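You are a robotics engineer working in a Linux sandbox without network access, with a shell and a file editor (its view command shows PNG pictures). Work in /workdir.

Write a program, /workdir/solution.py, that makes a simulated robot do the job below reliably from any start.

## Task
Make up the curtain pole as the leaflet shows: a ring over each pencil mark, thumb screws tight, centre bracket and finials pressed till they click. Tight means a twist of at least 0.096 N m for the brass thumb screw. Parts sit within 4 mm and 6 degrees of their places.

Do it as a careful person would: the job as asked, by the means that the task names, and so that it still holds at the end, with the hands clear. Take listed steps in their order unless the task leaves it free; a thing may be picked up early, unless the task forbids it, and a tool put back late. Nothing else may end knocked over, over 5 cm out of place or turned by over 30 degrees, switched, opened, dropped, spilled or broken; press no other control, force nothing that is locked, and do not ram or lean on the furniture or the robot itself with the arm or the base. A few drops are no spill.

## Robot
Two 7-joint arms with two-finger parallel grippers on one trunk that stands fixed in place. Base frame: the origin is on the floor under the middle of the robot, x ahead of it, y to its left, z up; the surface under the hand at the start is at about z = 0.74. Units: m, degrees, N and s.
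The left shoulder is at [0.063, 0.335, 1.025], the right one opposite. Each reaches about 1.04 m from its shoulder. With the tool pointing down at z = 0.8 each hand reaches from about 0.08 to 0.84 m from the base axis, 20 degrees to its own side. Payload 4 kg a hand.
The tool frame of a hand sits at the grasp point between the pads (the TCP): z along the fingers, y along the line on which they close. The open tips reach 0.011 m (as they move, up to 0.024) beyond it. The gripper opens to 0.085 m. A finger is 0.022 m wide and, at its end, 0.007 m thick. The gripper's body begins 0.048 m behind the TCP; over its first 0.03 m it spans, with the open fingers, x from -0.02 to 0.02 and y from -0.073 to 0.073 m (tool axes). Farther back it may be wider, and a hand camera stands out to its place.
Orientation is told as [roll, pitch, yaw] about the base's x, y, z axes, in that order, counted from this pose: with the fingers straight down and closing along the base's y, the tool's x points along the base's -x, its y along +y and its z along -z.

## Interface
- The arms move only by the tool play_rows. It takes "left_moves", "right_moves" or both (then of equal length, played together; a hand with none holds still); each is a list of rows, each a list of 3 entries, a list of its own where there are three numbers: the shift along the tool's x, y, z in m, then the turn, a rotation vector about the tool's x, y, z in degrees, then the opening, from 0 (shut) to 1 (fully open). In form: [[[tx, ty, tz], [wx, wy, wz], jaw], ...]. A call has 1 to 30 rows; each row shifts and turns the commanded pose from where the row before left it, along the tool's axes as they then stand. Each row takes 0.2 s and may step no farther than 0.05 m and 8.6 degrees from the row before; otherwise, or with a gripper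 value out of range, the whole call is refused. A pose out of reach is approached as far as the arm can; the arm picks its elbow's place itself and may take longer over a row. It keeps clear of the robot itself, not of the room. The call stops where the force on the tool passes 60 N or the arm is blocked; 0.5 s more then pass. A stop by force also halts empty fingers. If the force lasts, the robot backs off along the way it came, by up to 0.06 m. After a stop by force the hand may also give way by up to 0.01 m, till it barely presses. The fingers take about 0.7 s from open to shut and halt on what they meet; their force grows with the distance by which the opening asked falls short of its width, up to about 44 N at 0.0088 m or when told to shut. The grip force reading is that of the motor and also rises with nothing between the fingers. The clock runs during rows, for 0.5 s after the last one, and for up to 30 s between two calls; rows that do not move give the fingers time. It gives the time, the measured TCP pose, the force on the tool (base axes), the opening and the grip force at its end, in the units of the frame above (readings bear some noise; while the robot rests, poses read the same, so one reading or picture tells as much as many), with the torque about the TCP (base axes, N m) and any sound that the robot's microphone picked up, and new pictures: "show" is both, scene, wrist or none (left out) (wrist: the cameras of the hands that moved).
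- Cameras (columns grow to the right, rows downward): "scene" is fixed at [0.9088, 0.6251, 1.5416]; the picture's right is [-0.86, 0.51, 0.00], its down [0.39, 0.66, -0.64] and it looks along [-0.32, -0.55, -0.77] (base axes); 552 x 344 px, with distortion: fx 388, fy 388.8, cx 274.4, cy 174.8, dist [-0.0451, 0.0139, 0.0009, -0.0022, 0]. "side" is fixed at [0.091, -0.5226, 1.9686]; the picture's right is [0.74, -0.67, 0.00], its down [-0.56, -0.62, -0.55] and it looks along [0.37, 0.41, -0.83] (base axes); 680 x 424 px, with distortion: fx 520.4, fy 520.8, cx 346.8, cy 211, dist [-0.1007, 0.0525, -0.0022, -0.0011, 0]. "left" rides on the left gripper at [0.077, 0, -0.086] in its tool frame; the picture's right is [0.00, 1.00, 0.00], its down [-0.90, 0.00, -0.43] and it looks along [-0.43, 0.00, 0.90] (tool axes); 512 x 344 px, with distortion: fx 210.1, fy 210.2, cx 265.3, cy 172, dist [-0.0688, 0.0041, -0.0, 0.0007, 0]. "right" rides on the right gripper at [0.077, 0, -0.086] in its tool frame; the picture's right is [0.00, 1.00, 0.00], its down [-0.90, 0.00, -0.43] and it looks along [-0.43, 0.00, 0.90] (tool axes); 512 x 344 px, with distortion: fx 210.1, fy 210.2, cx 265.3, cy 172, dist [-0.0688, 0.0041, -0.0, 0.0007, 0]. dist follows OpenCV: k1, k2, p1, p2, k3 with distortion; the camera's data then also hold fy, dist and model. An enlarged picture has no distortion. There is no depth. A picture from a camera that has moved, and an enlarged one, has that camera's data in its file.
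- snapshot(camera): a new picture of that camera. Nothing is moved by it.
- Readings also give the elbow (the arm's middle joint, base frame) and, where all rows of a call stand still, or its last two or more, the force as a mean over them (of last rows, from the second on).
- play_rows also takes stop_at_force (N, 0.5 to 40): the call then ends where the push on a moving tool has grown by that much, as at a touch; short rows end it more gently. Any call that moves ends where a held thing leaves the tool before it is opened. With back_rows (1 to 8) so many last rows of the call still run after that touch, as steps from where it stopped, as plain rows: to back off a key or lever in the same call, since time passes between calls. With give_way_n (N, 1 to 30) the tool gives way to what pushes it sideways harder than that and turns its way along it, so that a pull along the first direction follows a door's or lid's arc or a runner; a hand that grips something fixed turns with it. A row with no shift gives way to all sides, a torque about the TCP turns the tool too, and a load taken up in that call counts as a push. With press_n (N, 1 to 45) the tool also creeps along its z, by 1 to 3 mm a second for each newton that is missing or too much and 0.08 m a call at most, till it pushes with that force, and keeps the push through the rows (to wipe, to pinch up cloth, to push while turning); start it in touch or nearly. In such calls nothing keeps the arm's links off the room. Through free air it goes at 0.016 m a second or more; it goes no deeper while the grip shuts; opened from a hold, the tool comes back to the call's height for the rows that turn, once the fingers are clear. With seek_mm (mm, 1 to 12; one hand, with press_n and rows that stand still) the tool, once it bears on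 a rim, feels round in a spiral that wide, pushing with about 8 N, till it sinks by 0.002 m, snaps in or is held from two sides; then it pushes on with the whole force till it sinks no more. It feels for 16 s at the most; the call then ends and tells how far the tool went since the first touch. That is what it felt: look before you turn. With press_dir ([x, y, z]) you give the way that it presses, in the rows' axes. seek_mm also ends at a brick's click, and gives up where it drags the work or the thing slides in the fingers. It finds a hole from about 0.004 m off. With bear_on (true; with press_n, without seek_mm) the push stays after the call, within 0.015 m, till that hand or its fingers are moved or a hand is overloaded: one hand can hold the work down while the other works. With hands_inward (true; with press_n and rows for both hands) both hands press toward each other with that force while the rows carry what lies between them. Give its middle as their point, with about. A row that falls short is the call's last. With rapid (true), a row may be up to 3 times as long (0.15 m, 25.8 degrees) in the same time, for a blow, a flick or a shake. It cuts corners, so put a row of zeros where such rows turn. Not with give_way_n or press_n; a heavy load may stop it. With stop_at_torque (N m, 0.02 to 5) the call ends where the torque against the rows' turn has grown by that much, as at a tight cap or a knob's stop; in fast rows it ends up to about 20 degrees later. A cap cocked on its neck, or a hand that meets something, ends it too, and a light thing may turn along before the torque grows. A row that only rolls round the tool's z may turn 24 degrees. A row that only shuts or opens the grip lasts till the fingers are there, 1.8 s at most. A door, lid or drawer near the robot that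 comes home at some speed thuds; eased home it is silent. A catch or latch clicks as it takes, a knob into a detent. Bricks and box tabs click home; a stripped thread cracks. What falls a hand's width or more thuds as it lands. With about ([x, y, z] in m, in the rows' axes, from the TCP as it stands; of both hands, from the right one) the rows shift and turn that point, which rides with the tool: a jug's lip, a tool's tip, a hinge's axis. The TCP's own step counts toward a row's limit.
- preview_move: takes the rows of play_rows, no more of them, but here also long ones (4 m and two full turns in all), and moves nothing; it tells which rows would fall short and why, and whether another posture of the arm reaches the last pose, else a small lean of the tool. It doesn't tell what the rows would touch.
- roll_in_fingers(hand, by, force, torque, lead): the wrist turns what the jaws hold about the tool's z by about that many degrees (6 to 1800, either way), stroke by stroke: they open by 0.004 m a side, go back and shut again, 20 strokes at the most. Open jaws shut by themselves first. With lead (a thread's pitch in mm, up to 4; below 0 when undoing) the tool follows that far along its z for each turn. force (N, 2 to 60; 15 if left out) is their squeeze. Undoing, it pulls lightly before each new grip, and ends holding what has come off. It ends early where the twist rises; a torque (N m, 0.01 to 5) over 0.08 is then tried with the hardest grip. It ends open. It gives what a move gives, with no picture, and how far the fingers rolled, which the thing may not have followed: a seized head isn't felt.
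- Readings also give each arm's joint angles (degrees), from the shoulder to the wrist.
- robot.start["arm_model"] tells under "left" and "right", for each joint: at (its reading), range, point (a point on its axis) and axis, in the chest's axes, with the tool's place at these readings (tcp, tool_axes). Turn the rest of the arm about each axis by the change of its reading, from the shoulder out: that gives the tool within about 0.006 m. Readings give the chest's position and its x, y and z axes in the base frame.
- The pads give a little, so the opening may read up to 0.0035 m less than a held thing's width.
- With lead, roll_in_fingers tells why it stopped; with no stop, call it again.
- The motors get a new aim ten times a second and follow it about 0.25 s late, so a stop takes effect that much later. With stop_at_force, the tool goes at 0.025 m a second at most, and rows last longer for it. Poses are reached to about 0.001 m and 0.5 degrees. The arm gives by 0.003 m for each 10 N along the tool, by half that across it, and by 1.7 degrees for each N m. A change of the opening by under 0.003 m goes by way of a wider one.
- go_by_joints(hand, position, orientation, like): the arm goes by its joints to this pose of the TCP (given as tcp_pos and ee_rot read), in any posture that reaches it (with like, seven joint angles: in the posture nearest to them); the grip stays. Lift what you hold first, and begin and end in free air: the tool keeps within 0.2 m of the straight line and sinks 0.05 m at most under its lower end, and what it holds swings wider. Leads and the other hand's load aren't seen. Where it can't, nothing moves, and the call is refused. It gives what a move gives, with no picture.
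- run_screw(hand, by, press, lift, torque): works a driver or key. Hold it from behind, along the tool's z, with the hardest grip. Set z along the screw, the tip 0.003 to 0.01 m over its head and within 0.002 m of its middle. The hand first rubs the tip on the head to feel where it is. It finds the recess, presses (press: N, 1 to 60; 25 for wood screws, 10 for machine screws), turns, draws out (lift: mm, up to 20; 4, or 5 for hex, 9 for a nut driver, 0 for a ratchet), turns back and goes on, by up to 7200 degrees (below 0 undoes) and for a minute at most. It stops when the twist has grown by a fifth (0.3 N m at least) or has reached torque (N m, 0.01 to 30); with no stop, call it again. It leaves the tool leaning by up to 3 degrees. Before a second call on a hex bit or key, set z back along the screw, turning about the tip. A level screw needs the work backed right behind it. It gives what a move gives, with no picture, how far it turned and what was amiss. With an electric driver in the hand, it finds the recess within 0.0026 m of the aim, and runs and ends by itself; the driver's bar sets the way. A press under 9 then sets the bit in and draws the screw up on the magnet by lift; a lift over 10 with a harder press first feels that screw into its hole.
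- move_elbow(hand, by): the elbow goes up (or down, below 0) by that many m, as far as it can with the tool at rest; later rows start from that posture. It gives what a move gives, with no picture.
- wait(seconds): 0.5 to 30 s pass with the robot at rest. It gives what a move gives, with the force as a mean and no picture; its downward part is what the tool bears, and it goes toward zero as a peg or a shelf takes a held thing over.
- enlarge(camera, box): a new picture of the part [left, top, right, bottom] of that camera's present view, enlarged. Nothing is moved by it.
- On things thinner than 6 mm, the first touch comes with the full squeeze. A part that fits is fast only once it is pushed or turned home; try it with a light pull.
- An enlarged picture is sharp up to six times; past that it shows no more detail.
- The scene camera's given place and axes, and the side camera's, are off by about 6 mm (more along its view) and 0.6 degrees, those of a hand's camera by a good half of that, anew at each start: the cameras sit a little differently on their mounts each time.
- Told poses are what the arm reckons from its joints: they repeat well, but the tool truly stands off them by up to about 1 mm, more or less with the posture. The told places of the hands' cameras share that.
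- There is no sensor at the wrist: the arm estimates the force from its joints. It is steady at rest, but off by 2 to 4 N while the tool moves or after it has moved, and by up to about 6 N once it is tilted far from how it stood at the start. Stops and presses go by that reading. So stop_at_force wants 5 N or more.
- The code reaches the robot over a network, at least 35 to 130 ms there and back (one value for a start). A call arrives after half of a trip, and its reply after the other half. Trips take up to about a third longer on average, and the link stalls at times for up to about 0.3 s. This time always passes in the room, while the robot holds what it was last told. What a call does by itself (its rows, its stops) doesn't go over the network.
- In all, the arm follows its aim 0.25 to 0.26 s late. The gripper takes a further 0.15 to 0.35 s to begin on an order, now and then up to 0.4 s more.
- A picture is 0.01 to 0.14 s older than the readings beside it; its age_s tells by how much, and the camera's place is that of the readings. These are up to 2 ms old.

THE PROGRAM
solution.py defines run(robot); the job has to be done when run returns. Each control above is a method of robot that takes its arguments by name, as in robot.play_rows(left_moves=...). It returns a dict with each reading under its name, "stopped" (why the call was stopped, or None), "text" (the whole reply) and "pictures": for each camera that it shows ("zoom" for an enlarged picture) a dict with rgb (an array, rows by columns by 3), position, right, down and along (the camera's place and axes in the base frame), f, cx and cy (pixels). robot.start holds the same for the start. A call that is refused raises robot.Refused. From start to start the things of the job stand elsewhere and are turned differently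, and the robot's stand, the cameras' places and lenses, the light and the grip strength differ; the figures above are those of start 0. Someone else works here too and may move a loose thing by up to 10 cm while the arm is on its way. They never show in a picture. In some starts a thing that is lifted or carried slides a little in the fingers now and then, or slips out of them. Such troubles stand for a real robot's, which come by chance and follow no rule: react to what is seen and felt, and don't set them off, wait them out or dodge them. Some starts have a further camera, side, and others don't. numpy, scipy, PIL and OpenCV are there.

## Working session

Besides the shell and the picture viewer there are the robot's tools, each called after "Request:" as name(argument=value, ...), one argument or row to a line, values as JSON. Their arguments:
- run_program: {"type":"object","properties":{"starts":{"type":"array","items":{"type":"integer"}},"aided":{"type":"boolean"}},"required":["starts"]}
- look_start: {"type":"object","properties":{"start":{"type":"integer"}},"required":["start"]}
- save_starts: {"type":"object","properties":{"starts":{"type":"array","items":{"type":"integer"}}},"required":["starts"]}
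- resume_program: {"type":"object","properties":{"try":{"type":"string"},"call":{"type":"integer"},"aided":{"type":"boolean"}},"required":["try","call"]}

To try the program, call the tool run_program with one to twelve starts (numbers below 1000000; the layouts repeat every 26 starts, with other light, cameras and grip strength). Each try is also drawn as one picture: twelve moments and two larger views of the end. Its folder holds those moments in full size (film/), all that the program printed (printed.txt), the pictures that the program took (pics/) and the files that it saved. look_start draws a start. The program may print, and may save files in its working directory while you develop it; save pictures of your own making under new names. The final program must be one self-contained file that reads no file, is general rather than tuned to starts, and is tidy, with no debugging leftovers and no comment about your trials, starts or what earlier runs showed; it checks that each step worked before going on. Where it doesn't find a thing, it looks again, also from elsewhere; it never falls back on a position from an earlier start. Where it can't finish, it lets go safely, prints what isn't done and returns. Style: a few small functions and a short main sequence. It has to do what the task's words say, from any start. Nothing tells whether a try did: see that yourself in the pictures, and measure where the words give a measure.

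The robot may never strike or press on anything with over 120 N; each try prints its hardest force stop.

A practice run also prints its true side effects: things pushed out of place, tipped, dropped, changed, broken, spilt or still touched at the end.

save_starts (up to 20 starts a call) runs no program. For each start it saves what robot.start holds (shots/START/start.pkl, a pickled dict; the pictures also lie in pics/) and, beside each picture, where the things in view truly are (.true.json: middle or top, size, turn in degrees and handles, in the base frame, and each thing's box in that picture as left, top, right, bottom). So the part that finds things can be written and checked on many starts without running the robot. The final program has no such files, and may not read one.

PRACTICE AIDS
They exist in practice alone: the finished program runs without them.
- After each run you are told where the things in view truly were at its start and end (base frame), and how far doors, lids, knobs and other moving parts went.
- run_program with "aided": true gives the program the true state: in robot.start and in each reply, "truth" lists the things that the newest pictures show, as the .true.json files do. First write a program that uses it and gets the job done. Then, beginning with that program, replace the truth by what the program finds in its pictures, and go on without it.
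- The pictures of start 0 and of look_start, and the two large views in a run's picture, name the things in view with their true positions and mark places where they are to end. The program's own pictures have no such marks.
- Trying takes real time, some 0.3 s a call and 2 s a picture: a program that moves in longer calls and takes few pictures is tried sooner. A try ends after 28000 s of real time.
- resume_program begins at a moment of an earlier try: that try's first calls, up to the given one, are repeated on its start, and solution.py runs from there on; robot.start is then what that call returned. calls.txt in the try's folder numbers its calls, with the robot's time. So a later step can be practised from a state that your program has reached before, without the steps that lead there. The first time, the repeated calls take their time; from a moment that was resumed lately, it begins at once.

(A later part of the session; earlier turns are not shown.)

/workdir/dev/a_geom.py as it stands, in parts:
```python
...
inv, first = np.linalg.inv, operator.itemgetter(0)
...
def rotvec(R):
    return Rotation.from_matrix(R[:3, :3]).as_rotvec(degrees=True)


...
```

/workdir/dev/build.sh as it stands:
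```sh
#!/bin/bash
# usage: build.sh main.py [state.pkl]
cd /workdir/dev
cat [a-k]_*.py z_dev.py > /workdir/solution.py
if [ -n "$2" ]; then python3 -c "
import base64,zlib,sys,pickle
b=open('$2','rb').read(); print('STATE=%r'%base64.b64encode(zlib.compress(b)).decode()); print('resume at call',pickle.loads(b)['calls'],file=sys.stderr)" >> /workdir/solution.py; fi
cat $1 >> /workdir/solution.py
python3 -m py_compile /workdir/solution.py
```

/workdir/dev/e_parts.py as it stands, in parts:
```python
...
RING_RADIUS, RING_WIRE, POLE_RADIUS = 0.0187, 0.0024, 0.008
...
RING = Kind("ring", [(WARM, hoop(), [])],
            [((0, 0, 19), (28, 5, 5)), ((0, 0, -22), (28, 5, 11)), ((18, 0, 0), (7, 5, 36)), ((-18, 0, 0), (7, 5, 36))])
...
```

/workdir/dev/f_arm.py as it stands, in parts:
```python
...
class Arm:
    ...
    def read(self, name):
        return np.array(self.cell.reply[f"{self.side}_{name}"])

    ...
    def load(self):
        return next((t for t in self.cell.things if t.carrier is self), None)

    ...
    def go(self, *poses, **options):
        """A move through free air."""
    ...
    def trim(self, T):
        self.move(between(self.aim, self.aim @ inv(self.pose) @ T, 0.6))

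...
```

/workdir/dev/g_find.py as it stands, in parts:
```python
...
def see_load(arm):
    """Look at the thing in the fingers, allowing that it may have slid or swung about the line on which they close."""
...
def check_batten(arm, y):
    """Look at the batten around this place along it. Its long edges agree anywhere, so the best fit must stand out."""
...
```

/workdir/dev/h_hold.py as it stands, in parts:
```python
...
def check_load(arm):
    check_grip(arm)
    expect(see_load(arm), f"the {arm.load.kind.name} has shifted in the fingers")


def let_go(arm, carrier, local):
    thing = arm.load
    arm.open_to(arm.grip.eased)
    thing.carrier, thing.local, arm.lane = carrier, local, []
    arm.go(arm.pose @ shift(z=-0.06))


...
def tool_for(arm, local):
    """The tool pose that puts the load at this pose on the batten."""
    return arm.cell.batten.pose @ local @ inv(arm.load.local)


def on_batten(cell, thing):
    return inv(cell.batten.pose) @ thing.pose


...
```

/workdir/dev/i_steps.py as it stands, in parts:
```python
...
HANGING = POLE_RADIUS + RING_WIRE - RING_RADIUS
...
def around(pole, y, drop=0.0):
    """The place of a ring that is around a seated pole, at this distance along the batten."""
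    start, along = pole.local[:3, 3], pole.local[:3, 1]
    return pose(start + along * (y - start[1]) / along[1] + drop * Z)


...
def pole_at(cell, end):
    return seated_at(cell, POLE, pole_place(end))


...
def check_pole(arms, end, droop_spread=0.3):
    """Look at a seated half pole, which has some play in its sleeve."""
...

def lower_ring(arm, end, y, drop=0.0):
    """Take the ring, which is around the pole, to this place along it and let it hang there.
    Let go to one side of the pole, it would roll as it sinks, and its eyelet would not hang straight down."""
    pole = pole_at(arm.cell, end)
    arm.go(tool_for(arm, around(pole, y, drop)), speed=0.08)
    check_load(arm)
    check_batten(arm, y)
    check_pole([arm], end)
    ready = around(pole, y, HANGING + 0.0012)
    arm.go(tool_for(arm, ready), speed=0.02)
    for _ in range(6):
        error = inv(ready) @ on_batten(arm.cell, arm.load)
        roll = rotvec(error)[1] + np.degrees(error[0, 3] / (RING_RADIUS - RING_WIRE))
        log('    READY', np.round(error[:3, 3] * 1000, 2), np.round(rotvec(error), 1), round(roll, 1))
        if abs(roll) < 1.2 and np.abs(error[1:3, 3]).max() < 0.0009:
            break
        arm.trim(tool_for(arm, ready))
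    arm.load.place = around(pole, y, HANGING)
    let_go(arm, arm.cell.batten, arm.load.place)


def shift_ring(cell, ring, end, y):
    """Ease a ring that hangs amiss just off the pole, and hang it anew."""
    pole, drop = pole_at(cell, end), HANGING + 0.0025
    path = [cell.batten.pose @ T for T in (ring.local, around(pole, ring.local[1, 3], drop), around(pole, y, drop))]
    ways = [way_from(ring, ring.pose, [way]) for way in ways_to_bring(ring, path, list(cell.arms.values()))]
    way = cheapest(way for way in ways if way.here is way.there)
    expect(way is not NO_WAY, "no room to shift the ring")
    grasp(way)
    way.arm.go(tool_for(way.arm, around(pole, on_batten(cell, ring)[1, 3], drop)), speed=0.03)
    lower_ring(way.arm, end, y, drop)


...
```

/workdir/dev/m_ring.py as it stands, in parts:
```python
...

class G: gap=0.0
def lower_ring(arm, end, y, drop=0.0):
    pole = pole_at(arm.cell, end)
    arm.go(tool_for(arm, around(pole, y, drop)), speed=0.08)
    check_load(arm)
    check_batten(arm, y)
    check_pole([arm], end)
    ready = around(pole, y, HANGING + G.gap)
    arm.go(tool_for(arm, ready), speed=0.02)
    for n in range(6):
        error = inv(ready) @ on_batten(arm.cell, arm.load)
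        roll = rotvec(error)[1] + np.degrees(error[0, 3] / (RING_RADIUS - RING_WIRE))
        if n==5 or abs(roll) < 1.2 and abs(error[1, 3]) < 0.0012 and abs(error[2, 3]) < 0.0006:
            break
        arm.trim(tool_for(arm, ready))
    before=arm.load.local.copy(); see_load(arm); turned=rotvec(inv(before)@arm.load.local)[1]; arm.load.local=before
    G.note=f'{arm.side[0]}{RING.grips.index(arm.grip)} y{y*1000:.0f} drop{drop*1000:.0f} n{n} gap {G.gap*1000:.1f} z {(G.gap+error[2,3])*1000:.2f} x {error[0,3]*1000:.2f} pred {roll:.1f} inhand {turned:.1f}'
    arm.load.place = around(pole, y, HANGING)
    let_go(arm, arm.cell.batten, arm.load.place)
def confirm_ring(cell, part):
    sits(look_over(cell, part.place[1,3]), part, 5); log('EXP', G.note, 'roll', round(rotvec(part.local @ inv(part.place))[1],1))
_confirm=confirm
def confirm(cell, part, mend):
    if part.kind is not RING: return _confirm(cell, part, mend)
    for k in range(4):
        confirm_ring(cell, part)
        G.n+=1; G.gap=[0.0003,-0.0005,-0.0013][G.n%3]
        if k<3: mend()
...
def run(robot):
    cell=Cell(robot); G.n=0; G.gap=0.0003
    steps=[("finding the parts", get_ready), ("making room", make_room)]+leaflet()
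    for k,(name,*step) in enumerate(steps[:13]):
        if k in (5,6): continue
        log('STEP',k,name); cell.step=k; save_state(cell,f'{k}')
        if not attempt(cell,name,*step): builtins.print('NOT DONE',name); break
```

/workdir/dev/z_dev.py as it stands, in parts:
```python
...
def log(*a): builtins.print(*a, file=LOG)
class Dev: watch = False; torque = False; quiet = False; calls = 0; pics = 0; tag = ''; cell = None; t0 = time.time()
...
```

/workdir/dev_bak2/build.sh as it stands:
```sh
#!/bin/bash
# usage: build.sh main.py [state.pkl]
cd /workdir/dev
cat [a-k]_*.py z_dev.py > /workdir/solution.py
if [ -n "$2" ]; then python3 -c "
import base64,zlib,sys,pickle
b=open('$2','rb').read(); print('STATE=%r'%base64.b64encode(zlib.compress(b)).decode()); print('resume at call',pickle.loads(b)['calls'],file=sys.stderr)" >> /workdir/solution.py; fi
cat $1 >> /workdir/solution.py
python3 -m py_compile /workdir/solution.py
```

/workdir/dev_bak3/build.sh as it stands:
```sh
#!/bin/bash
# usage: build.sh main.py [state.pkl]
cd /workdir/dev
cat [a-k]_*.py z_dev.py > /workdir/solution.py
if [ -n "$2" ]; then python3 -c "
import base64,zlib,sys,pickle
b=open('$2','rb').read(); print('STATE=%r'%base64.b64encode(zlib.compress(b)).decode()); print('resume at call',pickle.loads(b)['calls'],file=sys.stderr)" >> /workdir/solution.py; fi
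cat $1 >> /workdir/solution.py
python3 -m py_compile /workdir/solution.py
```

```bash
cd /workdir/dev; python3 - <<'E'
s=open('i_steps.py').read()
a=s.index('def lower_ring'); b=s.index('def shift_ring')
s=s[:a]+'''def aim_ring(arm, place, most_roll):
    """Trim the held ring toward a place until, let go on the pole, it would come to rest hardly rolled."""
    for _ in range(5):
        error = inv(place) @ on_batten(arm.cell, arm.load)
        roll = rotvec(error)[1] + np.degrees(error[0, 3] / (RING_RADIUS - RING_WIRE))
        log('    READY', np.round(error[:3, 3] * 1000, 2), np.round(rotvec(error), 1), round(roll, 1))
        if abs(roll) < most_roll and abs(error[1, 3]) < 0.0012 and abs(error[2, 3]) < 0.0005:
            return
        arm.trim(tool_for(arm, place))


def lower_ring(arm, end, y, drop=0.0):
    """Take the ring, which is around the pole, to this place along it, and let it go once it bears on the pole.
    Let go above the pole or to one side of it, it would roll, and its eyelet would not hang straight down."""
    pole = pole_at(arm.cell, end)
    arm.go(tool_for(arm, around(pole, y, drop)), speed=0.08)
    check_load(arm)
    check_batten(arm, y)
    check_pole([arm], end)
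    bearing = around(pole, y, HANGING - 0.0012)
    arm.go(tool_for(arm, bearing), speed=0.02)
    aim_ring(arm, bearing, 1.2)
    see_load(arm)
    bearing[2, 3] = on_batten(arm.cell, arm.load)[2, 3] - 0.0002
    aim_ring(arm, bearing, 1.8)
    arm.load.place = around(pole, y, HANGING)
    let_go(arm, arm.cell.batten, arm.load.place)


'''+s[b:]
open('i_steps.py','w').write(s)
s=open('m_ring.py').read()
a=s.index('class G:'); b=s.index('def confirm_ring')
s=s[:a]+'''class G: gap=0.0
def state(arm,place):
    error = inv(place) @ on_batten(arm.cell, arm.load)
    return f'z{error[2,3]*1000:.2f} x{error[0,3]*1000:.2f} r{rotvec(error)[1]:.1f} p{rotvec(error)[1] + np.degrees(error[0, 3] / (RING_RADIUS - RING_WIRE)):.1f}'
def lower_ring(arm, end, y, drop=0.0):
    pole = pole_at(arm.cell, end)
    arm.go(tool_for(arm, around(pole, y, drop)), speed=0.08)
    check_load(arm)
    check_batten(arm, y)
    check_pole([arm], end)
    gap,fix=G.gap
    bearing = around(pole, y, HANGING + gap); hang=around(pole, y, HANGING)
    arm.go(tool_for(arm, bearing), speed=0.02)
    aim_ring(arm, bearing, 1.2); a=state(arm,hang)
    see_load(arm); b=state(arm,hang); c=''
    if fix:
        bearing[2, 3] = on_batten(arm.cell, arm.load)[2, 3] - 0.0002
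        n=Dev.calls; aim_ring(arm, bearing, 1.8)
        if Dev.calls>n:
            c=state(arm,hang); see_load(arm); c+=' / '+state(arm,hang)
    G.note=f'{arm.side[0]}{RING.grips.index(arm.grip)} y{y*1000:.0f} d{drop*1000:.0f} gap {gap*1000:.1f} {fix} | {a} / {b} | {c} |'
    arm.load.place = around(pole, y, HANGING)
    let_go(arm, arm.cell.batten, arm.load.place)
'''+s[b:]
s=s.replace("G.gap=[0.0003,-0.0005,-0.0013][G.n%3]","G.gap=[(-0.0012,1),(-0.0012,0),(-0.002,1)][G.n%3]").replace("G.gap=0.0003","G.gap=(-0.0012,1)")
open('m_ring.py','w').write(s)
E
./build.sh m_ring.py
```

```text
(no output)
```

Request:
run_program(
  starts=[261,270,275,283],
)

```text
start 261: the program ran to its end; ended at 1189 s after 851 calls; force stops 0; side effects: none; picture: runs/037_start261/film.png
truly, at the start (base frame, m): oak batten middle [0.775, -0.169, 0.758], turned 91.0 degrees; half pole middle [0.62, -0.084, 0.764], turned -173.0 degrees; end bracket middle [0.665, -0.363, 0.779], turned 57.0 degrees; half pole middle [0.672, -0.083, 0.764], turned -173.0 degrees; end bracket middle [0.692, -0.276, 0.779], turned -36.0 degrees; brass curtain ring middle [0.562, 0.263, 0.778], turned -87.0 degrees; brass curtain ring middle [0.564, 0.229, 0.778], turned -87.0 degrees; brass curtain ring middle [0.565, 0.194, 0.778], turned -87.0 degrees; brass curtain ring middle [0.567, 0.161, 0.778], turned -87.0 degrees; brass curtain ring middle [0.568, 0.127, 0.778], turned -87.0 degrees; brass curtain ring middle [0.57, 0.093, 0.778], turned -87.0 degrees; centre bracket middle [0.658, -0.52, 0.781], turned -145.0 degrees; brass thumb screw middle [0.524, 0.323, 0.751], turned -86.0 degrees; brass ball finial middle [0.569, -0.293, 0.765], turned 135.0 degrees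; brass thumb screw middle [0.757, 0.204, 0.751], turned 111.0 degrees; brass ball finial middle [0.571, -0.41, 0.765], turned -113.0 degrees
truly, at the end (base frame, m): oak batten middle [0.776, -0.169, 0.758], turned 91.0 degrees; half pole middle [0.776, -0.058, 0.827], turned 177.0 degrees; end bracket middle [0.665, -0.363, 0.779], turned 57.0 degrees; half pole middle [0.781, -0.279, 0.827], turned 173.0 degrees; end bracket middle [0.692, -0.276, 0.779], turned -36.0 degrees; brass curtain ring middle [0.783, -0.321, 0.815], turned -89.0 degrees; brass curtain ring middle [0.781, -0.277, 0.816], turned -89.0 degrees; brass curtain ring middle [0.778, -0.233, 0.818], turned -89.0 degrees; brass curtain ring middle [0.774, -0.016, 0.815], turned -90.0 degrees; brass curtain ring middle [0.776, -0.06, 0.816], turned -90.0 degrees; brass curtain ring middle [0.776, -0.104, 0.818], turned -90.0 degrees; centre bracket middle [0.776, -0.169, 0.805], turned -89.0 degrees; brass thumb screw middle [0.524, 0.323, 0.751], turned -86.0 degrees; brass ball finial middle [0.569, -0.293, 0.765], turned 135.0 degrees; brass thumb screw middle [0.757, 0.204, 0.751], turned 111.0 degrees; brass ball finial middle [0.571, -0.41, 0.765], turned -113.0 degrees

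start 270: the program ran to its end; ended at 2041 s after 1223 calls; force stops 0; side effects: cp ring2 on the floor; picture: runs/037_start270/film.png
truly, at the start (base frame, m): oak batten middle [0.857, -0.108, 0.758], turned 98.0 degrees; half pole middle [0.656, -0.094, 0.764], turned -156.0 degrees; end bracket middle [0.773, -0.563, 0.779], turned -28.0 degrees; half pole middle [0.706, -0.079, 0.764], turned -156.0 degrees; end bracket middle [0.669, -0.332, 0.779], turned 120.0 degrees; brass curtain ring middle [0.607, 0.27, 0.778], turned -89.0 degrees; brass curtain ring middle [0.608, 0.236, 0.778], turned -89.0 degrees; brass curtain ring middle [0.608, 0.202, 0.778], turned -89.0 degrees; brass curtain ring middle [0.609, 0.168, 0.778], turned -89.0 degrees; brass curtain ring middle [0.61, 0.134, 0.778], turned -89.0 degrees; brass curtain ring middle [0.61, 0.1, 0.778], turned -89.0 degrees; centre bracket middle [0.68, -0.412, 0.781], turned 164.0 degrees; brass thumb screw middle [0.635, 0.351, 0.751], turned 82.0 degrees; brass ball finial middle [0.704, -0.247, 0.765], turned 66.0 degrees; brass thumb screw middle [0.62, 0.05, 0.751], turned 78.0 degrees; brass ball finial middle [0.654, -0.499, 0.765], turned 34.0 degrees
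truly, at the end (base frame, m): oak batten middle [0.862, -0.108, 0.758], turned 97.0 degrees; half pole middle [0.851, 0.002, 0.827], turned -177.0 degrees; end bracket middle [0.773, -0.563, 0.779], turned -28.0 degrees; half pole middle [0.879, -0.217, 0.827], turned 18.0 degrees; end bracket middle [0.669, -0.332, 0.779], turned 120.0 degrees; brass curtain ring middle [0.872, -0.171, 0.818], turned -82.0 degrees; brass curtain ring middle [0.877, -0.215, 0.816], turned -82.0 degrees; brass curtain ring middle [0.363, -0.347, 0.002], turned -29.0 degrees; brass curtain ring middle [0.848, 0.043, 0.815], turned -84.0 degrees; brass curtain ring middle [0.852, -0.001, 0.816], turned -83.0 degrees; brass curtain ring middle [0.855, -0.044, 0.818], turned -84.0 degrees; centre bracket middle [0.862, -0.108, 0.805], turned 97.0 degrees; brass thumb screw middle [0.635, 0.351, 0.751], turned 82.0 degrees; brass ball finial middle [0.704, -0.247, 0.765], turned 66.0 degrees; brass thumb screw middle [0.62, 0.05, 0.751], turned 78.0 degrees; brass ball finial middle [0.654, -0.499, 0.765], turned 34.0 degrees
TROUBLE right ring 1 stopped (right hand): the held thing left the tool
TROUBLE right ring 3 stopped (left hand): the held thing left the tool;
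TROUBLE right ring 3 the ring is not where it was
TROUBLE right ring 3 the ring is not where it was
TROUBLE right ring 3 the ring is not where it was
TROUBLE right ring 3 the ring is not where it was
TROUBLE right ring 3 the ring is not where it was
NOT DONE right ring 3

start 275: the program ran to its end; ended at 1613 s after 1117 calls; force stops 1, the hardest at 69 N; side effects: none; picture: runs/037_start275/film.png
truly, at the start (base frame, m): oak batten middle [0.821, -0.077, 0.758], turned -100.0 degrees; half pole middle [0.574, -0.072, 0.764], turned -176.0 degrees; end bracket middle [0.701, -0.081, 0.779], turned -39.0 degrees; half pole middle [0.626, -0.074, 0.764], turned -176.0 degrees; end bracket middle [0.78, -0.382, 0.779], turned -89.0 degrees; brass curtain ring middle [0.578, 0.343, 0.778], turned -86.0 degrees; brass curtain ring middle [0.58, 0.309, 0.778], turned -86.0 degrees; brass curtain ring middle [0.583, 0.275, 0.778], turned -86.0 degrees; brass curtain ring middle [0.586, 0.241, 0.778], turned -86.0 degrees; brass curtain ring middle [0.588, 0.208, 0.778], turned -86.0 degrees; brass curtain ring middle [0.591, 0.174, 0.778], turned -86.0 degrees; centre bracket middle [0.673, -0.481, 0.781], turned 90.0 degrees; brass thumb screw middle [0.656, 0.19, 0.751], turned 105.0 degrees; brass ball finial middle [0.57, -0.491, 0.765], turned 149.0 degrees; brass thumb screw middle [0.685, 0.452, 0.751], turned -121.0 degrees; brass ball finial middle [0.568, -0.247, 0.765], turned 78.0 degrees
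truly, at the end (base frame, m): oak batten middle [0.828, -0.073, 0.758], turned -100.0 degrees; half pole middle [0.846, 0.036, 0.827], turned 168.0 degrees; end bracket middle [0.701, -0.081, 0.779], turned -39.0 degrees; half pole middle [0.811, -0.182, 0.827], turned 1.0 degrees; end bracket middle [0.78, -0.382, 0.779], turned -89.0 degrees; brass curtain ring middle [0.805, -0.223, 0.815], turned 80.0 degrees; brass curtain ring middle [0.812, -0.179, 0.816], turned -99.0 degrees; brass curtain ring middle [0.848, 0.034, 0.817], turned 82.0 degrees; brass curtain ring middle [0.818, -0.135, 0.818], turned -100.0 degrees; brass curtain ring middle [0.853, 0.077, 0.815], turned -100.0 degrees; brass curtain ring middle [0.839, -0.009, 0.818], turned -97.0 degrees; centre bracket middle [0.828, -0.073, 0.805], turned 80.0 degrees; brass thumb screw middle [0.656, 0.19, 0.751], turned 105.0 degrees; brass ball finial middle [0.57, -0.491, 0.765], turned 149.0 degrees; brass thumb screw middle [0.685, 0.452, 0.751], turned -121.0 degrees; brass ball finial middle [0.566, -0.248, 0.765], turned 84.0 degrees
TROUBLE right half pole the half pole does not go in
TROUBLE right ring 3 stopped in row 13 (right hand): the force on the t

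start 283: the program ran to its end; ended at 1217 s after 903 calls; force stops 0; side effects: none; picture: runs/037_start283/film.png
truly, at the start (base frame, m): oak batten middle [0.847, -0.044, 0.758], turned -89.0 degrees; half pole middle [0.645, 0.041, 0.764], turned 173.0 degrees; end bracket middle [0.647, -0.362, 0.779], turned 5.0 degrees; half pole middle [0.696, 0.029, 0.764], turned 173.0 degrees; end bracket middle [0.728, -0.333, 0.779], turned 108.0 degrees; brass curtain ring middle [0.639, 0.357, 0.778], turned -101.0 degrees; brass curtain ring middle [0.633, 0.323, 0.778], turned -101.0 degrees; brass curtain ring middle [0.626, 0.29, 0.778], turned -101.0 degrees; brass curtain ring middle [0.62, 0.257, 0.778], turned -101.0 degrees; brass curtain ring middle [0.613, 0.223, 0.778], turned -101.0 degrees; brass curtain ring middle [0.607, 0.19, 0.778], turned -101.0 degrees; centre bracket middle [0.7, -0.591, 0.781], turned -79.0 degrees; brass thumb screw middle [0.72, 0.165, 0.751], turned 178.0 degrees; brass ball finial middle [0.63, -0.274, 0.765], turned -60.0 degrees; brass thumb screw middle [0.822, 0.307, 0.751], turned 13.0 degrees; brass ball finial middle [0.694, -0.161, 0.765], turned -7.0 degrees
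truly, at the end (base frame, m): oak batten middle [0.848, -0.044, 0.758], turned -89.0 degrees; half pole middle [0.849, 0.067, 0.827], turned 176.0 degrees; end bracket middle [0.647, -0.362, 0.779], turned 5.0 degrees; half pole middle [0.85, -0.154, 0.827], turned 10.0 degrees; end bracket middle [0.728, -0.333, 0.779], turned 108.0 degrees; brass curtain ring middle [0.852, -0.196, 0.815], turned -89.0 degrees; brass curtain ring middle [0.85, 0.109, 0.815], turned -89.0 degrees; brass curtain ring middle [0.851, 0.065, 0.816], turned -90.0 degrees; brass curtain ring middle [0.85, -0.152, 0.816], turned -92.0 degrees; brass curtain ring middle [0.849, -0.108, 0.818], turned -92.0 degrees; brass curtain ring middle [0.849, 0.021, 0.818], turned -90.0 degrees; centre bracket middle [0.848, -0.044, 0.805], turned -89.0 degrees; brass thumb screw middle [0.72, 0.165, 0.751], turned 178.0 degrees; brass ball finial middle [0.63, -0.274, 0.765], turned -60.0 degrees; brass thumb screw middle [0.822, 0.307, 0.751], turned 13.0 degrees; brass ball finial middle [0.694, -0.161, 0.765], turned -7.0 degrees
TROUBLE right ring 3 the right hand fell short
```

```bash
cd /workdir/dev; grep -h "EXP" ../runs/037*/log.txt | cut -c5- ; grep -E "^TROUBLE|REFUSED" ../runs/037*/log.txt | cut -c1-420
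```

```text
r3 y64 d0 gap -1.2 1 | z0.44 x0.71 r-0.1 p2.4 / z0.16 x0.50 r-1.4 p0.3 |  | roll -2.0
r4 y64 d-6 gap -1.2 0 | z-0.36 x0.36 r-0.1 p1.1 / z-0.09 x0.21 r-0.1 p0.6 |  | roll -0.5
r4 y64 d-6 gap -2.0 1 | z-1.30 x0.85 r-0.1 p2.9 / z-1.10 x0.75 r-4.1 p-1.5 |  | roll -3.0
r4 y64 d-6 gap -1.2 1 | z-0.16 x0.41 r-0.1 p1.3 / z-0.12 x0.61 r-0.6 p1.5 |  | roll 0.0
l4 y108 d0 gap -1.2 0 | z-0.44 x-0.35 r-0.1 p-1.3 / z-0.58 x-0.50 r-0.0 p-1.8 |  | roll 0.5
r4 y108 d-6 gap -2.0 1 | z-1.03 x0.02 r-0.2 p-0.1 / z-1.17 x0.12 r-0.1 p0.3 |  | roll 0.5
r4 y108 d-6 gap -1.2 1 | z-0.72 x-0.01 r-0.2 p-0.2 / z-0.83 x-0.27 r-0.1 p-1.1 |  | roll 0.0
r4 y108 d-6 gap -1.2 0 | z-0.58 x0.40 r-0.1 p1.3 / z-0.52 x0.19 r-0.6 p0.1 |  | roll -1.0
l4 y152 d0 gap -2.0 1 | z-1.27 x0.33 r0.1 p1.3 / z-1.30 x0.48 r0.0 p1.7 |  | roll 1.5
r4 y152 d-6 gap -1.2 1 | z-0.76 x-0.25 r0.0 p-0.8 / z-0.81 x0.02 r0.4 p0.5 |  | roll -5.5
l4 y152 d-6 gap -1.2 0 | z-0.92 x0.04 r-0.2 p-0.1 / z-0.83 x0.16 r-0.4 p0.2 |  | roll -4.5
l4 y152 d-6 gap -2.0 1 | z-1.51 x0.32 r-0.1 p1.1 / z-1.35 x0.13 r-0.5 p-0.1 |  | roll 5.5
r4 y-64 d0 gap -1.2 1 | z0.02 x0.53 r0.0 p1.9 / z-0.04 x0.95 r-6.1 p-2.7 | z-1.50 x-0.09 r0.1 p-0.2 / z-1.64 x-0.18 r-5.0 p-5.6 | roll -5.0
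r4 y-64 d-6 gap -1.2 0 | z-0.43 x0.31 r-0.2 p0.9 / z-0.63 x0.39 r-0.1 p1.3 |  | roll 7.5
r4 y-64 d-6 gap -2.0 1 | z-0.87 x0.28 r0.1 p1.1 / z-1.00 x0.36 r-2.4 p-1.1 |  | roll 4.0
r4 y-64 d-6 gap -1.2 1 | z-0.63 x0.21 r-0.0 p0.7 / z-0.48 x0.11 r0.1 p0.4 |  | roll 6.0
r4 y-108 d0 gap -1.2 0 | z-0.85 x0.87 r-0.3 p2.8 / z-0.51 x1.15 r-3.5 p0.5 |  | roll 4.5
r4 y-108 d-6 gap -2.0 1 | z-1.22 x0.08 r0.1 p0.4 / z-0.68 x0.12 r0.5 p0.9 |  | roll 6.0
r4 y-108 d-6 gap -1.2 1 | z-0.85 x0.37 r-0.2 p1.0 / z-0.43 x0.01 r1.2 p1.2 |  | roll 4.0
r4 y-108 d-6 gap -1.2 0 | z-0.93 x0.34 r0.0 p1.2 / z-0.83 x-0.06 r0.5 p0.3 |  | roll 3.0
r4 y-152 d0 gap -2.0 1 | z-1.40 x0.18 r-0.2 p0.5 / z-1.50 x0.19 r-0.2 p0.5 |  | roll 9.0
r4 y-152 d-6 gap -1.2 1 | z-0.92 x0.16 r0.1 p0.6 / z-0.77 x-0.23 r0.7 p-0.1 |  | roll 8.0
r4 y-152 d-6 gap -1.2 0 | z-1.06 x-0.35 r0.1 p-1.2 / z-1.20 x-0.09 r0.1 p-0.2 |  | roll -3.5
r4 y-152 d-6 gap -2.0 1 | z-1.52 x0.06 r-0.1 p0.1 / z-1.62 x0.33 r-0.6 p0.5 |  | roll 3.0
r2 y64 d0 gap -1.2 1 | z-0.04 x0.80 r-0.2 p2.6 / z-0.24 x0.77 r-0.2 p2.5 | z-0.25 x0.24 r-0.3 p0.6 / z-0.26 x0.06 r-0.2 p-0.0 | roll 0.5
r3 y64 d-6 gap -1.2 0 | z-0.35 x0.64 r-0.4 p1.9 / z-0.21 x0.68 r-0.9 p1.5 |  | roll -0.5
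r3 y64 d-6 gap -2.0 1 | z-0.74 x0.02 r-0.3 p-0.2 / z-1.03 x0.35 r-1.3 p-0.0 |  | roll -1.5
r3 y64 d-6 gap -1.2 1 | z-0.13 x0.18 r0.2 p0.8 / z-0.44 x-0.03 r0.7 p0.6 |  | roll -0.5
l3 y108 d0 gap -1.2 0 | z-0.64 x0.46 r-0.0 p1.6 / z-0.48 x0.40 r-0.0 p1.4 |  | roll -0.5
r3 y108 d-6 gap -2.0 1 | z-0.84 x0.39 r0.2 p1.6 / z-1.07 x0.31 r-0.3 p0.8 |  | roll -1.5
r3 y108 d-6 gap -1.2 1 | z-0.77 x0.15 r-0.2 p0.3 / z-0.59 x0.09 r0.3 p0.6 |  | roll -3.5
r3 y108 d-6 gap -1.2 0 | z-0.46 x0.22 r-0.0 p0.7 / z-0.55 x0.22 r0.6 p1.4 |  | roll -3.0
l3 y152 d0 gap -2.0 1 | z-1.20 x0.49 r-0.3 p1.5 / z-1.60 x0.46 r-0.7 p0.9 |  | roll -1.5
l3 y152 d-6 gap -1.2 1 | z-0.79 x-0.07 r-0.1 p-0.4 / z-1.01 x-0.37 r0.8 p-0.5 |  | roll -5.0
r3 y152 d-6 gap -1.2 0 | z-0.76 x0.17 r-0.1 p0.5 / z-0.64 x-0.09 r-0.1 p-0.4 |  | roll -5.5
r3 y152 d-6 gap -2.0 1 | z-0.89 x0.60 r-0.1 p2.0 / z-0.89 x0.34 r-0.3 p0.9 |  | roll -6.5
r3 y-64 d0 gap -1.2 1 | z0.20 x0.43 r-0.2 p1.3 / z0.20 x0.24 r-0.6 p0.3 |  | roll -1.5
r4 y-64 d-6 gap -1.2 0 | z-0.17 x0.14 r0.1 p0.6 / z-0.09 x0.12 r-0.4 p-0.0 |  | roll 3.0
r3 y-64 d-6 gap -2.0 1 | z-0.76 x0.08 r0.1 p0.4 / z-1.06 x0.19 r-0.4 p0.2 |  | roll 3.5
r3 y-64 d-6 gap -1.2 1 | z-0.10 x0.02 r-0.2 p-0.1 / z0.06 x-0.18 r-0.6 p-1.3 |  | roll -1.0
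r3 y-108 d0 gap -1.2 0 | z-0.01 x0.44 r-0.0 p1.5 / z-0.18 x0.59 r-0.0 p2.0 |  | roll 0.0
r4 y-108 d-6 gap -2.0 1 | z-1.26 x0.51 r-0.1 p1.7 / z-1.26 x0.60 r-0.6 p1.5 |  | roll 1.5
r3 y-108 d-6 gap -1.2 1 | z-0.40 x-0.16 r0.1 p-0.5 / z-0.32 x0.04 r0.5 p0.6 |  | roll -5.0
r4 y-108 d-6 gap -1.2 0 | z-0.54 x0.46 r-0.1 p1.5 / z-0.58 x0.52 r-0.6 p1.2 |  | roll 7.5
l3 y64 d0 gap -1.2 1 | z-0.53 x0.25 r-0.2 p0.6 / z-0.68 x0.48 r-2.8 p-1.1 |  | roll -3.5
r3 y64 d-6 gap -1.2 0 | z-0.50 x0.34 r0.0 p1.2 / z-0.74 x0.13 r0.1 p0.6 |  | roll -1.0
l3 y64 d-6 gap -2.0 1 | z-1.20 x0.39 r-0.2 p1.2 / z-0.97 x0.69 r-1.8 p0.6 |  | roll -1.5
l3 y64 d-6 gap -1.2 1 | z-0.34 x0.36 r-0.1 p1.2 / z-0.52 x0.13 r-0.6 p-0.1 |  | roll -0.5
l3 y108 d0 gap -1.2 0 | z-1.45 x0.38 r-0.2 p1.1 / z-1.25 x0.83 r-0.4 p2.5 |  | roll -0.0
l3 y108 d-6 gap -2.0 1 | z-1.53 x0.60 r-0.1 p2.0 / z-1.64 x0.66 r-0.2 p2.1 | z-1.59 x0.47 r-0.1 p1.6 / z-1.59 x0.50 r-0.2 p1.6 | roll 0.0
l3 y108 d-6 gap -1.2 1 | z-0.78 x0.18 r-0.1 p0.5 / z-1.06 x0.29 r-0.1 p0.9 |  | roll -0.0
l3 y108 d-6 gap -1.2 0 | z-0.74 x0.07 r-0.1 p0.1 / z-1.01 x-0.06 r-0.0 p-0.3 |  | roll 0.0
l4 y152 d0 gap -2.0 1 | z-1.76 x0.53 r-0.1 p1.7 / z-1.89 x0.64 r-4.8 p-2.6 | z-2.86 x-2.09 r-0.8 p-8.1 / z-2.56 x-1.75 r-5.9 p-12.1 | roll -6.0
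l4 y152 d-6 gap -1.2 1 | z-0.74 x0.28 r0.1 p1.1 / z-0.51 x0.22 r0.0 p0.8 |  | roll -3.0
l4 y152 d-6 gap -1.2 0 | z-0.72 x-2.18 r-0.5 p-8.2 / z-0.64 x-2.13 r-0.6 p-8.1 |  | roll -4.0
l4 y152 d-6 gap -2.0 1 | z-1.51 x0.24 r0.0 p0.8 / z-1.39 x0.17 r0.4 p0.9 |  | roll -4.0
r4 y-64 d0 gap -1.2 1 | z-1.05 x0.35 r-0.1 p1.1 / z-0.27 x0.24 r-0.9 p-0.1 |  | roll -1.5
r4 y-64 d-6 gap -1.2 0 | z-0.57 x0.30 r-0.3 p0.8 / z-0.49 x0.61 r-0.7 p1.4 |  | roll 0.0
r4 y-64 d-6 gap -2.0 1 | z-1.37 x-0.18 r-0.1 p-0.8 / z-1.18 x0.08 r-2.7 p-2.4 | z-1.83 x-0.22 r-1.0 p-1.8 / z-1.85 x0.07 r-3.0 p-2.8 | roll -2.0
r4 y-64 d-6 gap -1.2 1 | z-0.50 x0.16 r-0.0 p0.5 / z-0.64 x0.22 r-0.5 p0.3 |  | roll -0.0
r3 y-108 d0 gap -1.2 0 | z-0.91 x0.12 r-0.1 p0.3 / z-0.63 x0.23 r-0.7 p0.1 |  | roll -1.0
r4 y-108 d-6 gap -2.0 1 | z-1.34 x0.36 r-0.1 p1.2 / z-1.08 x0.36 r-1.2 p0.0 |  | roll -1.5
r4 y-108 d-6 gap -1.2 1 | z-0.78 x-0.04 r-0.0 p-0.2 / z-0.56 x-0.07 r-0.1 p-0.3 |  | roll -1.0
r4 y-108 d-6 gap -1.2 0 | z-0.97 x0.20 r-0.0 p0.7 / z-0.69 x0.00 r-0.0 p-0.0 |  | roll -1.0
l1 y-152 d0 gap -2.0 1 | z-0.13 x0.30 r-0.2 p0.8 / z-0.20 x0.08 r-0.2 p0.1 |  | roll 0.0
r4 y-152 d-6 gap -1.2 1 | z-0.52 x-7.03 r-17.2 p-41.9 / z-0.78 x-6.77 r-17.1 p-40.9 | z-1.17 x-9.77 r-16.5 p-50.8 / z-1.29 x-9.71 r-16.3 p-50.4 | roll -35.0
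r4 y-152 d-6 gap -1.2 0 | z-1.08 x-0.21 r-0.2 p-0.9 / z-1.02 x-0.33 r0.4 p-0.8 |  | roll -5.0
r4 y-152 d-6 gap -2.0 1 | z-1.94 x0.05 r-0.1 p0.1 / z-1.84 x0.13 r-0.2 p0.3 |  | roll -5.0
r4 y-152 d-6 gap -1.2 1 | z-1.13 x0.23 r0.2 p1.0 / z-0.77 x0.21 r0.1 p0.8 |  | roll -1.5
l3 y64 d0 gap -1.2 1 | z-0.70 x-0.16 r-0.2 p-0.8 / z-0.79 x-0.40 r1.0 p-0.4 |  | roll 0.5
l3 y64 d-6 gap -1.2 0 | z-0.76 x0.25 r-0.1 p0.8 / z-0.97 x0.00 r0.5 p0.5 |  | roll 1.0
l3 y64 d-6 gap -2.0 1 | z-1.02 x0.43 r-0.0 p1.5 / z-1.16 x0.07 r1.5 p1.8 |  | roll 1.0
l3 y64 d-6 gap -1.2 1 | z-0.49 x0.31 r-0.1 p1.0 / z-0.87 x0.39 r-0.1 p1.2 |  | roll 0.5
l4 y108 d0 gap -1.2 0 | z-0.53 x-0.22 r0.1 p-0.7 / z-0.36 x-0.22 r0.6 p-0.2 |  | roll 0.0
l3 y108 d-6 gap -2.0 1 | z-1.14 x0.45 r0.1 p1.7 / z-1.01 x0.15 r-0.3 p0.2 |  | roll -0.0
l3 y108 d-6 gap -1.2 1 | z-0.77 x0.21 r-0.1 p0.6 / z-1.02 x-0.22 r0.5 p-0.2 |  | roll -0.0
l3 y108 d-6 gap -1.2 0 | z-0.52 x-0.08 r-0.1 p-0.4 / z-0.80 x-0.20 r-0.0 p-0.7 |  | roll -3.5
l4 y152 d0 gap -2.0 1 | z-1.39 x0.60 r-0.2 p1.9 / z-1.36 x0.70 r-2.2 p0.2 |  | roll 0.0
l4 y152 d-6 gap -1.2 1 | z-0.73 x-0.19 r0.1 p-0.6 / z-0.27 x-0.07 r0.1 p-0.2 |  | roll -4.0
l4 y152 d-6 gap -1.2 0 | z-0.95 x-0.11 r-0.0 p-0.4 / z-0.73 x-0.17 r-0.1 p-0.6 |  | roll 0.0
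l4 y152 d-6 gap -2.0 1 | z-1.49 x-1.24 r-0.3 p-4.7 / z-1.44 x-1.53 r0.0 p-5.3 | z-1.53 x-0.27 r-0.0 p-1.0 / z-1.62 x-0.40 r-0.5 p-1.9 | roll 0.5
r3 y-64 d0 gap -1.2 1 | z-0.64 x0.35 r0.0 p1.2 / z-0.62 x0.49 r-1.6 p0.1 |  | roll -1.0
r4 y-64 d-6 gap -1.2 0 | z-0.53 x0.23 r0.2 p1.0 / z-0.41 x0.62 r-1.9 p0.2 |  | roll 4.0
r3 y-64 d-6 gap -2.0 1 | z-1.37 x0.08 r0.1 p0.4 / z-0.97 x-0.07 r-0.6 p-0.8 |  | roll 0.0
r4 y-64 d-6 gap -1.2 1 | z-0.52 x0.38 r-0.2 p1.1 / z-0.29 x0.63 r-2.4 p-0.2 |  | roll 2.5
r0 y-108 d0 gap -1.2 0 | z-0.52 x0.16 r-0.1 p0.4 / z-0.48 x0.47 r-0.2 p1.5 |  | roll 5.0
r3 y-108 d-6 gap -2.0 1 | z-1.25 x-0.17 r-0.3 p-0.9 / z-1.16 x-0.05 r-1.4 p-1.6 |  | roll -2.5
r4 y-108 d-6 gap -1.2 1 | z-0.71 x0.09 r-0.1 p0.2 / z-0.57 x-0.20 r-0.1 p-0.8 |  | roll -5.5
r4 y-108 d-6 gap -1.2 0 | z-0.68 x0.24 r-0.2 p0.6 / z-0.23 x0.38 r-1.3 p0.0 |  | roll -1.0
r4 y-152 d0 gap -2.0 1 | z-2.02 x-1.55 r-0.4 p-5.8 / z-2.17 x-0.77 r-7.0 p-9.7 | z-2.45 x-3.24 r-6.7 p-18.1 / z-2.28 x-3.08 r-7.3 p-18.1 | roll -14.5
r4 y-152 d-6 gap -1.2 1 | z-0.89 x0.14 r-0.1 p0.4 / z-0.51 x-0.12 r-0.1 p-0.5 |  | roll 6.5
r3 y-152 d-6 gap -1.2 0 | z-1.38 x-0.07 r0.2 p-0.0 / z-1.51 x-0.45 r1.3 p-0.3 |  | roll -0.0
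r4 y-152 d-6 gap -2.0 1 | z-1.65 x0.13 r0.1 p0.6 / z-1.41 x0.12 r0.1 p0.5 |  | roll -4.5
../runs/037_start270/log.txt:TROUBLE right ring 1 stopped (right hand): the held thing left the tool; the commanded pose is now the measured one ['hang_ring:1947', 'fetch:1536', 'carry:1468', 'travel:792', '<genexpr>:792']
../runs/037_start270/log.txt:TROUBLE right ring 3 stopped (left hand): the held thing left the tool; the commanded pose is now the measured one ['hang_ring:1947', 'fetch:1536', 'carry:1468', 'travel:792', '<genexpr>:792']
../runs/037_start270/log.txt:TROUBLE right ring 3 the ring is not where it was ['hang_ring:1947', 'fetch:1536', 'carry:1465', 'grasp:1430', 'close_on:1415']
../runs/037_start270/log.txt:TROUBLE right ring 3 the ring is not where it was ['hang_ring:1947', 'fetch:1536', 'carry:1465', 'grasp:1430', 'close_on:1415']
../runs/037_start270/log.txt:TROUBLE right ring 3 the ring is not where it was ['hang_ring:1947', 'fetch:1536', 'carry:1465', 'grasp:1430', 'close_on:1415']
../runs/037_start270/log.txt:TROUBLE right ring 3 the ring is not where it was ['hang_ring:1947', 'fetch:1536', 'carry:1465', 'grasp:1430', 'close_on:1415']
../runs/037_start270/log.txt:TROUBLE right ring 3 the ring is not where it was ['hang_ring:1947', 'fetch:1536', 'carry:1465', 'grasp:1430', 'close_on:1415']
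../runs/037_start275/log.txt:TROUBLE right half pole the half pole does not go in ['fit_pole:1790']
../runs/037_start275/log.txt:TROUBLE right ring 3 stopped in row 13 (right hand): the force on the tool passed its limit at 69 N (the readings are from after the stop); the commanded pose is now the measured one ['hang_ring:1952', 'confirm:2260', '<lambda>:1952', 'shift_ring:1941', 'lower_ring:2251', 'let_go:1444']
../runs/037_start283/log.txt:TROUBLE right ring 3 the right hand fell short ['hang_ring:1950', 'lower_ring:2251', 'let_go:1444']
```

```bash
cd /workdir/dev; cat sec.sh; cat z_dev.py; grep -n "TROUBLE right ring 3" ../runs/037_start275/log.txt | head -2
```

```text
#!/bin/bash
# usage: sec.sh run step  -- the log of one step, condensed
awk -v s="$2" '/^STEP/{on=($2==s)} on' /workdir/runs/$1/log.txt | grep -v "^STATE" | sed -E "s/np.float64//g; s/ +at \[.*//; s/  +/ /g; s/\[ /[/g; s/'p0*([0-9]+)'/\1/g; s/thumb screw/screw/; s/stopped \((left|right) hand\)://"
# ---- development aids
import pickle, sys, time, traceback, base64, zlib, builtins
np.set_printoptions(precision=4, suppress=True, linewidth=190)
LOG = open('log.txt', 'w', buffering=1)
def log(*a): builtins.print(*a, file=LOG)
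class Dev: watch = False; torque = False; quiet = False; calls = 0; pics = 0; tag = ''; cell = None; t0 = time.time()
_call = Cell.call
def _logged(self, control, **k):
    Dev.cell = self
    try: r = _call(self, control, **k); Dev.calls += 1
    except self.robot.Refused as e:
        log('  REFUSED', control, k.get('hand'), np.round(k.get('position', 0), 3), np.round(k.get('orientation', 0)), np.round(k.get('like', 0)), 'from', self.reply.get(str(k.get('hand')) + '_joint angles'), e); raise
    if control not in ('enlarge', 'snapshot'):
        h = k.get('hand') or ('left' if 'left_moves' in k else 'right')
        extra = {a: b for a, b in r.items() if a not in KNOWN and 'allow' not in a and 'mean' not in a and 'still' not in a}
        opts = {a: np.round(b, 2).tolist() if not isinstance(b, (bool, str)) else b for a, b in k.items() if 'moves' not in a and a not in ('hand', 'position', 'orientation', 'like')}
        c = lambda v: str(v).replace(',', '')
        opts.pop('press_dir', 0)
        log(f"  #{Dev.calls} {r.get('time_s')} {control[:2]} {h[0]}{len(k.get(h + '_moves', []))} {opts or ''}", c(r.get(h + '_tcp_pos')), c(r.get(h + '_ee_rot')), 'F', c(r.get(h + '_mean force', r.get(h + '_wrist_force'))), 'M' + c(r.get(h + '_ft_torque')) if Dev.torque else '', 'g', r.get(h + '_finger_gap'), r.get(h + '_grip_force'),
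            np.round(r.get(h + '_joint angles')).astype(int).tolist() if control[:2] == 'go' else '', r['stopped'] or '', extra or '')
        if Dev.watch: tr(self, 'ring')
    return r
Cell.call = _logged
_picture = Arm.picture
def _counted(self, frame):
    Dev.calls += 1; return _picture(self, frame)
Arm.picture = _counted
KNOWN = {'stopped', 'text', 'time_s', 'pictures', 'truth', 'chest position', 'chest axes'} | {f'{h}_{n}' for h in ('left', 'right') for n in ('tcp_pos', 'ee_rot', 'wrist_force', 'ft_torque', 'finger_gap', 'grip_force', 'joint angles', 'elbow')}
_pinit = Picture.__init__
def _pic(self, data, arm):
    _pinit(self, data, arm); Dev.pics += 1
    self.name = f'p{Dev.calls + 0:04d}'
    things = [(t.kind.name, t.pose, 'hand' if isinstance(t.carrier, Arm) else 'batten' if t.carrier else None) for t in arm.cell.things]
    d = dict(data, side=arm.side, gap=arm.gap, camera=arm.camera, things=things, T=arm.pose, q=arm.read('joint angles'), other_q=arm.other.read('joint angles'), other_T=arm.other.pose, bounds=dict(table=arm.cell.table, front=arm.cell.front, left=arm.cell.left, right=arm.cell.right), truth=arm.cell.reply.get('truth'))
    d['rgb'] = cv2.imencode('.png', data['rgb'])[1]
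    pickle.dump(d, open(self.name + '.pkl', 'wb'))
Picture.__init__ = _pic
_fit = fit
FITS = []
def fit(pictures, thing, spread, reach, frame=None, **k):
    r = _fit(pictures, thing, spread, reach, frame, **k)
    F = thing.pose if frame is None else frame
    D = inv(F) @ r[0] @ inv(thing.pose) @ F
    if not Dev.quiet:
        log(f"    fit {thing.kind.name} {[p.name for p in pictures][:2]} d={np.round(D[:3, 3] * 1000, 2)} r={np.round(rotvec(D), 2)} q={r[1]:.2f} n={r[2]} at {r[0][:3, 3]}")
        FITS.append(([p.name for p in pictures], thing.kind.name, thing.pose, r[0]))
    return r
def scene(cell, name, P=None, size=0.15, cam='scene'):
    lens = cell.robot.start['pictures'].get(cam) or START_LENS[cam]
    c = np.array([lens['right'], lens['down'], lens['along']]) @ (np.array(P) - lens['position']); u = np.array([lens['cx'], lens['cy']]) + lens['f'] * c[:2] / c[2]; w = size / c[2] * lens['f'] / 2
    H, W = lens['rgb'].shape[:2]
    r = cell.call('enlarge', camera=cam, box=[int(max(0, u[0] - 1.6 * w)), int(max(0, u[1] - w)), int(min(W, u[0] + 1.6 * w)), int(min(H, u[1] + w))])
    cv2.imwrite(name + '.png', r['pictures']['zoom']['rgb'][..., ::-1])
def truth(cell, *names):
    r = cell.call('snapshot', camera='side'); t = r.get('truth') or []
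    log('TRUTH', [(x['name'], x['centre'], x['yaw'], x['tilt']) for x in t if any(n in x['name'] for n in names)])
def save_state(cell, name):
    ix = {id(t): i for i, t in enumerate(cell.things)}
    st = dict(things=[(t.kind.name, t.local, t.carrier.side if isinstance(t.carrier, Arm) else ix.get(id(t.carrier))) for t in cell.things], more=[(t.place, t.missing, t.fast) for t in cell.things],
              arms={s: {k: (v if k != 'grip' or v is None else v.__dict__) for k, v in a.__dict__.items() if k not in ('cell', 'pose')} for s, a in cell.arms.items()},
              cell={k: v for k, v in cell.__dict__.items() if k not in ('robot', 'reply', 'arms', 'things', 'batten', 'pressed')}, calls=Dev.calls,
              lens={c: {k: (v if k != 'rgb' else np.zeros(v.shape[:2] + (0,))) for k, v in p.items()} for c, p in cell.robot.start['pictures'].items()})
    pickle.dump(st, open(f'state_{name}.pkl', 'wb')); log('STATE', name, 'call', Dev.calls, 'time', cell.reply['time_s'], 'real', round(time.time() - Dev.t0))
def load_state(robot, text):
    st = pickle.loads(zlib.decompress(base64.b64decode(text)))
    robot.start['pictures'] = st['lens']
    cell = Cell(robot); K = {v.name: v for v in globals().values() if isinstance(v, Kind)}
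    cell.things = [Thing(K[n], T) for n, T, c in st['things']]
    for t, (n, T, c) in zip(cell.things, st['things']): t.carrier = cell.arms[c] if isinstance(c, str) else None if c is None else cell.things[c]
    for t, m in zip(cell.things, st['more']): t.place, t.missing, t.fast = m
    cell.batten = next((t for t in cell.things if t.kind is BATTEN), None)
    for s, a in st['arms'].items(): cell.arms[s].__dict__.update(a)
    for a in cell.arms.values():
        if a.grip: d = a.grip; a.grip = Grip((0, 0, 0), 0, 0, 0, 0); a.grip.__dict__.update(d)
    cell.__dict__.update(st['cell']); Dev.calls = st['calls']
    return cell
def guarded(body):
    def run(robot):
        try: body(robot)
        except Exception: log(traceback.format_exc()); builtins.print(traceback.format_exc()[-200:])
        pickle.dump(FITS, open('fits.pkl', 'wb')); log('END real', round(time.time() - Dev.t0), 'calls', Dev.calls, 'pics', Dev.pics)
    return run
KINDS={'oak batten':BATTEN,'centre bracket':CENTRE,'end bracket':END,'half pole':POLE,'brass thumb screw':SCREW,'brass ball finial':FINIAL,'brass curtain ring':RING}
def from_truth(tt):
    things=[]
    for t in tt:
        k=KINDS.get(t['name']); x,y,z=t['centre']
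        if k is None: continue
        if k is BATTEN: T=standing(x,y,TABLE,(t['yaw']+180)%180-90)
        elif k is POLE: T=standing(x,y,TABLE+IN_CRADLE,(t['yaw']+90)%180-90)
        elif k is RING: T=standing(x,y,TABLE+IN_RACK,(t['yaw']+180)%180-90)
        elif k is SCREW and t['tilt']>150: T=standing(x,y,TABLE+0.022)@turn(X,180)
        else: T=standing(x,y,TABLE,t['yaw']+90)
        things.append(Thing(k,T))
    poles=sorted([t for t in things if t.kind is POLE],key=lambda t:t.pose[0,3]); rings=[t for t in things if t.kind is RING]
    if len(poles)==2:
        T=poles[0].pose.copy(); T[:3,3]=(poles[0].pose[:3,3]+poles[1].pose[:3,3])/2; T[2,3]=TABLE; things.append(Thing(CRADLE,T))
        poles[0].pose=poles[0].pose@shift(y=-0.108); poles[1].pose=poles[1].pose@turn(Z,180)@shift(y=-0.108)
    if len(rings)==6:
        T=rings[0].pose.copy(); T[:3,3]=np.mean([r.pose[:3,3] for r in rings],0); T[2,3]=TABLE; things.append(Thing(RACK,T))
    return things
def aided_things(cell):
    tt=[]
    for cam in ('scene','side','left','right'):
        if cam in cell.robot.start['pictures']:
            for t in cell.call('snapshot',camera=cam).get('truth') or []:
                if not any(o['name']==t['name'] and o['centre']==t['centre'] for o in tt): tt.append(t)
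    cell.things=from_truth(tt); cell.batten=next(t for t in cell.things if t.kind is BATTEN)
    ys=[t.pose[1,3] for t in cell.things]; cell.left=max(0.42,max(ys)+0.04); cell.right=min(-0.54,min(ys)-0.04)
    log([t.kind.name for t in cell.things])
def where(cell,thing):
    T=inv(cell.batten.pose)@thing.pose; log('    AT',thing.kind.name,np.round(T[:3,3]*1000,1),'y',np.round(T[:3,1],3),'z',np.round(T[:3,2],3))
def tr(cell,*names,cam='scene'):
    if 'truth' not in cell.robot.start: return
    t=cell.call('snapshot',camera=cam).get('truth')
    if not t: return
    b=[x for x in t if 'batten' in x['name']][0]; B=standing(*b['centre'][:2],TABLE,(b['yaw']+180)%180-90)
    log('      TRUE batten',b['centre'],b['yaw'],[(x['name'][-6:],np.round(apply(inv(B),x['centre'])*1000,1).tolist(),round((x['yaw']-b['yaw']+90)%180-90,1),x['tilt']) for x in t if any(n in x['name'] for n in names) and x['centre'][2]>0.79])
1714:TROUBLE right ring 3 stopped in row 13 (right hand): the force on the tool passed its limit at 69 N (the readings are from after the stop); the commanded pose is now the measured one ['hang_ring:1952', 'confirm:2260', '<lambda>:1952', 'shift_ring:1941', 'lower_ring:2251', 'let_go:1444']
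```

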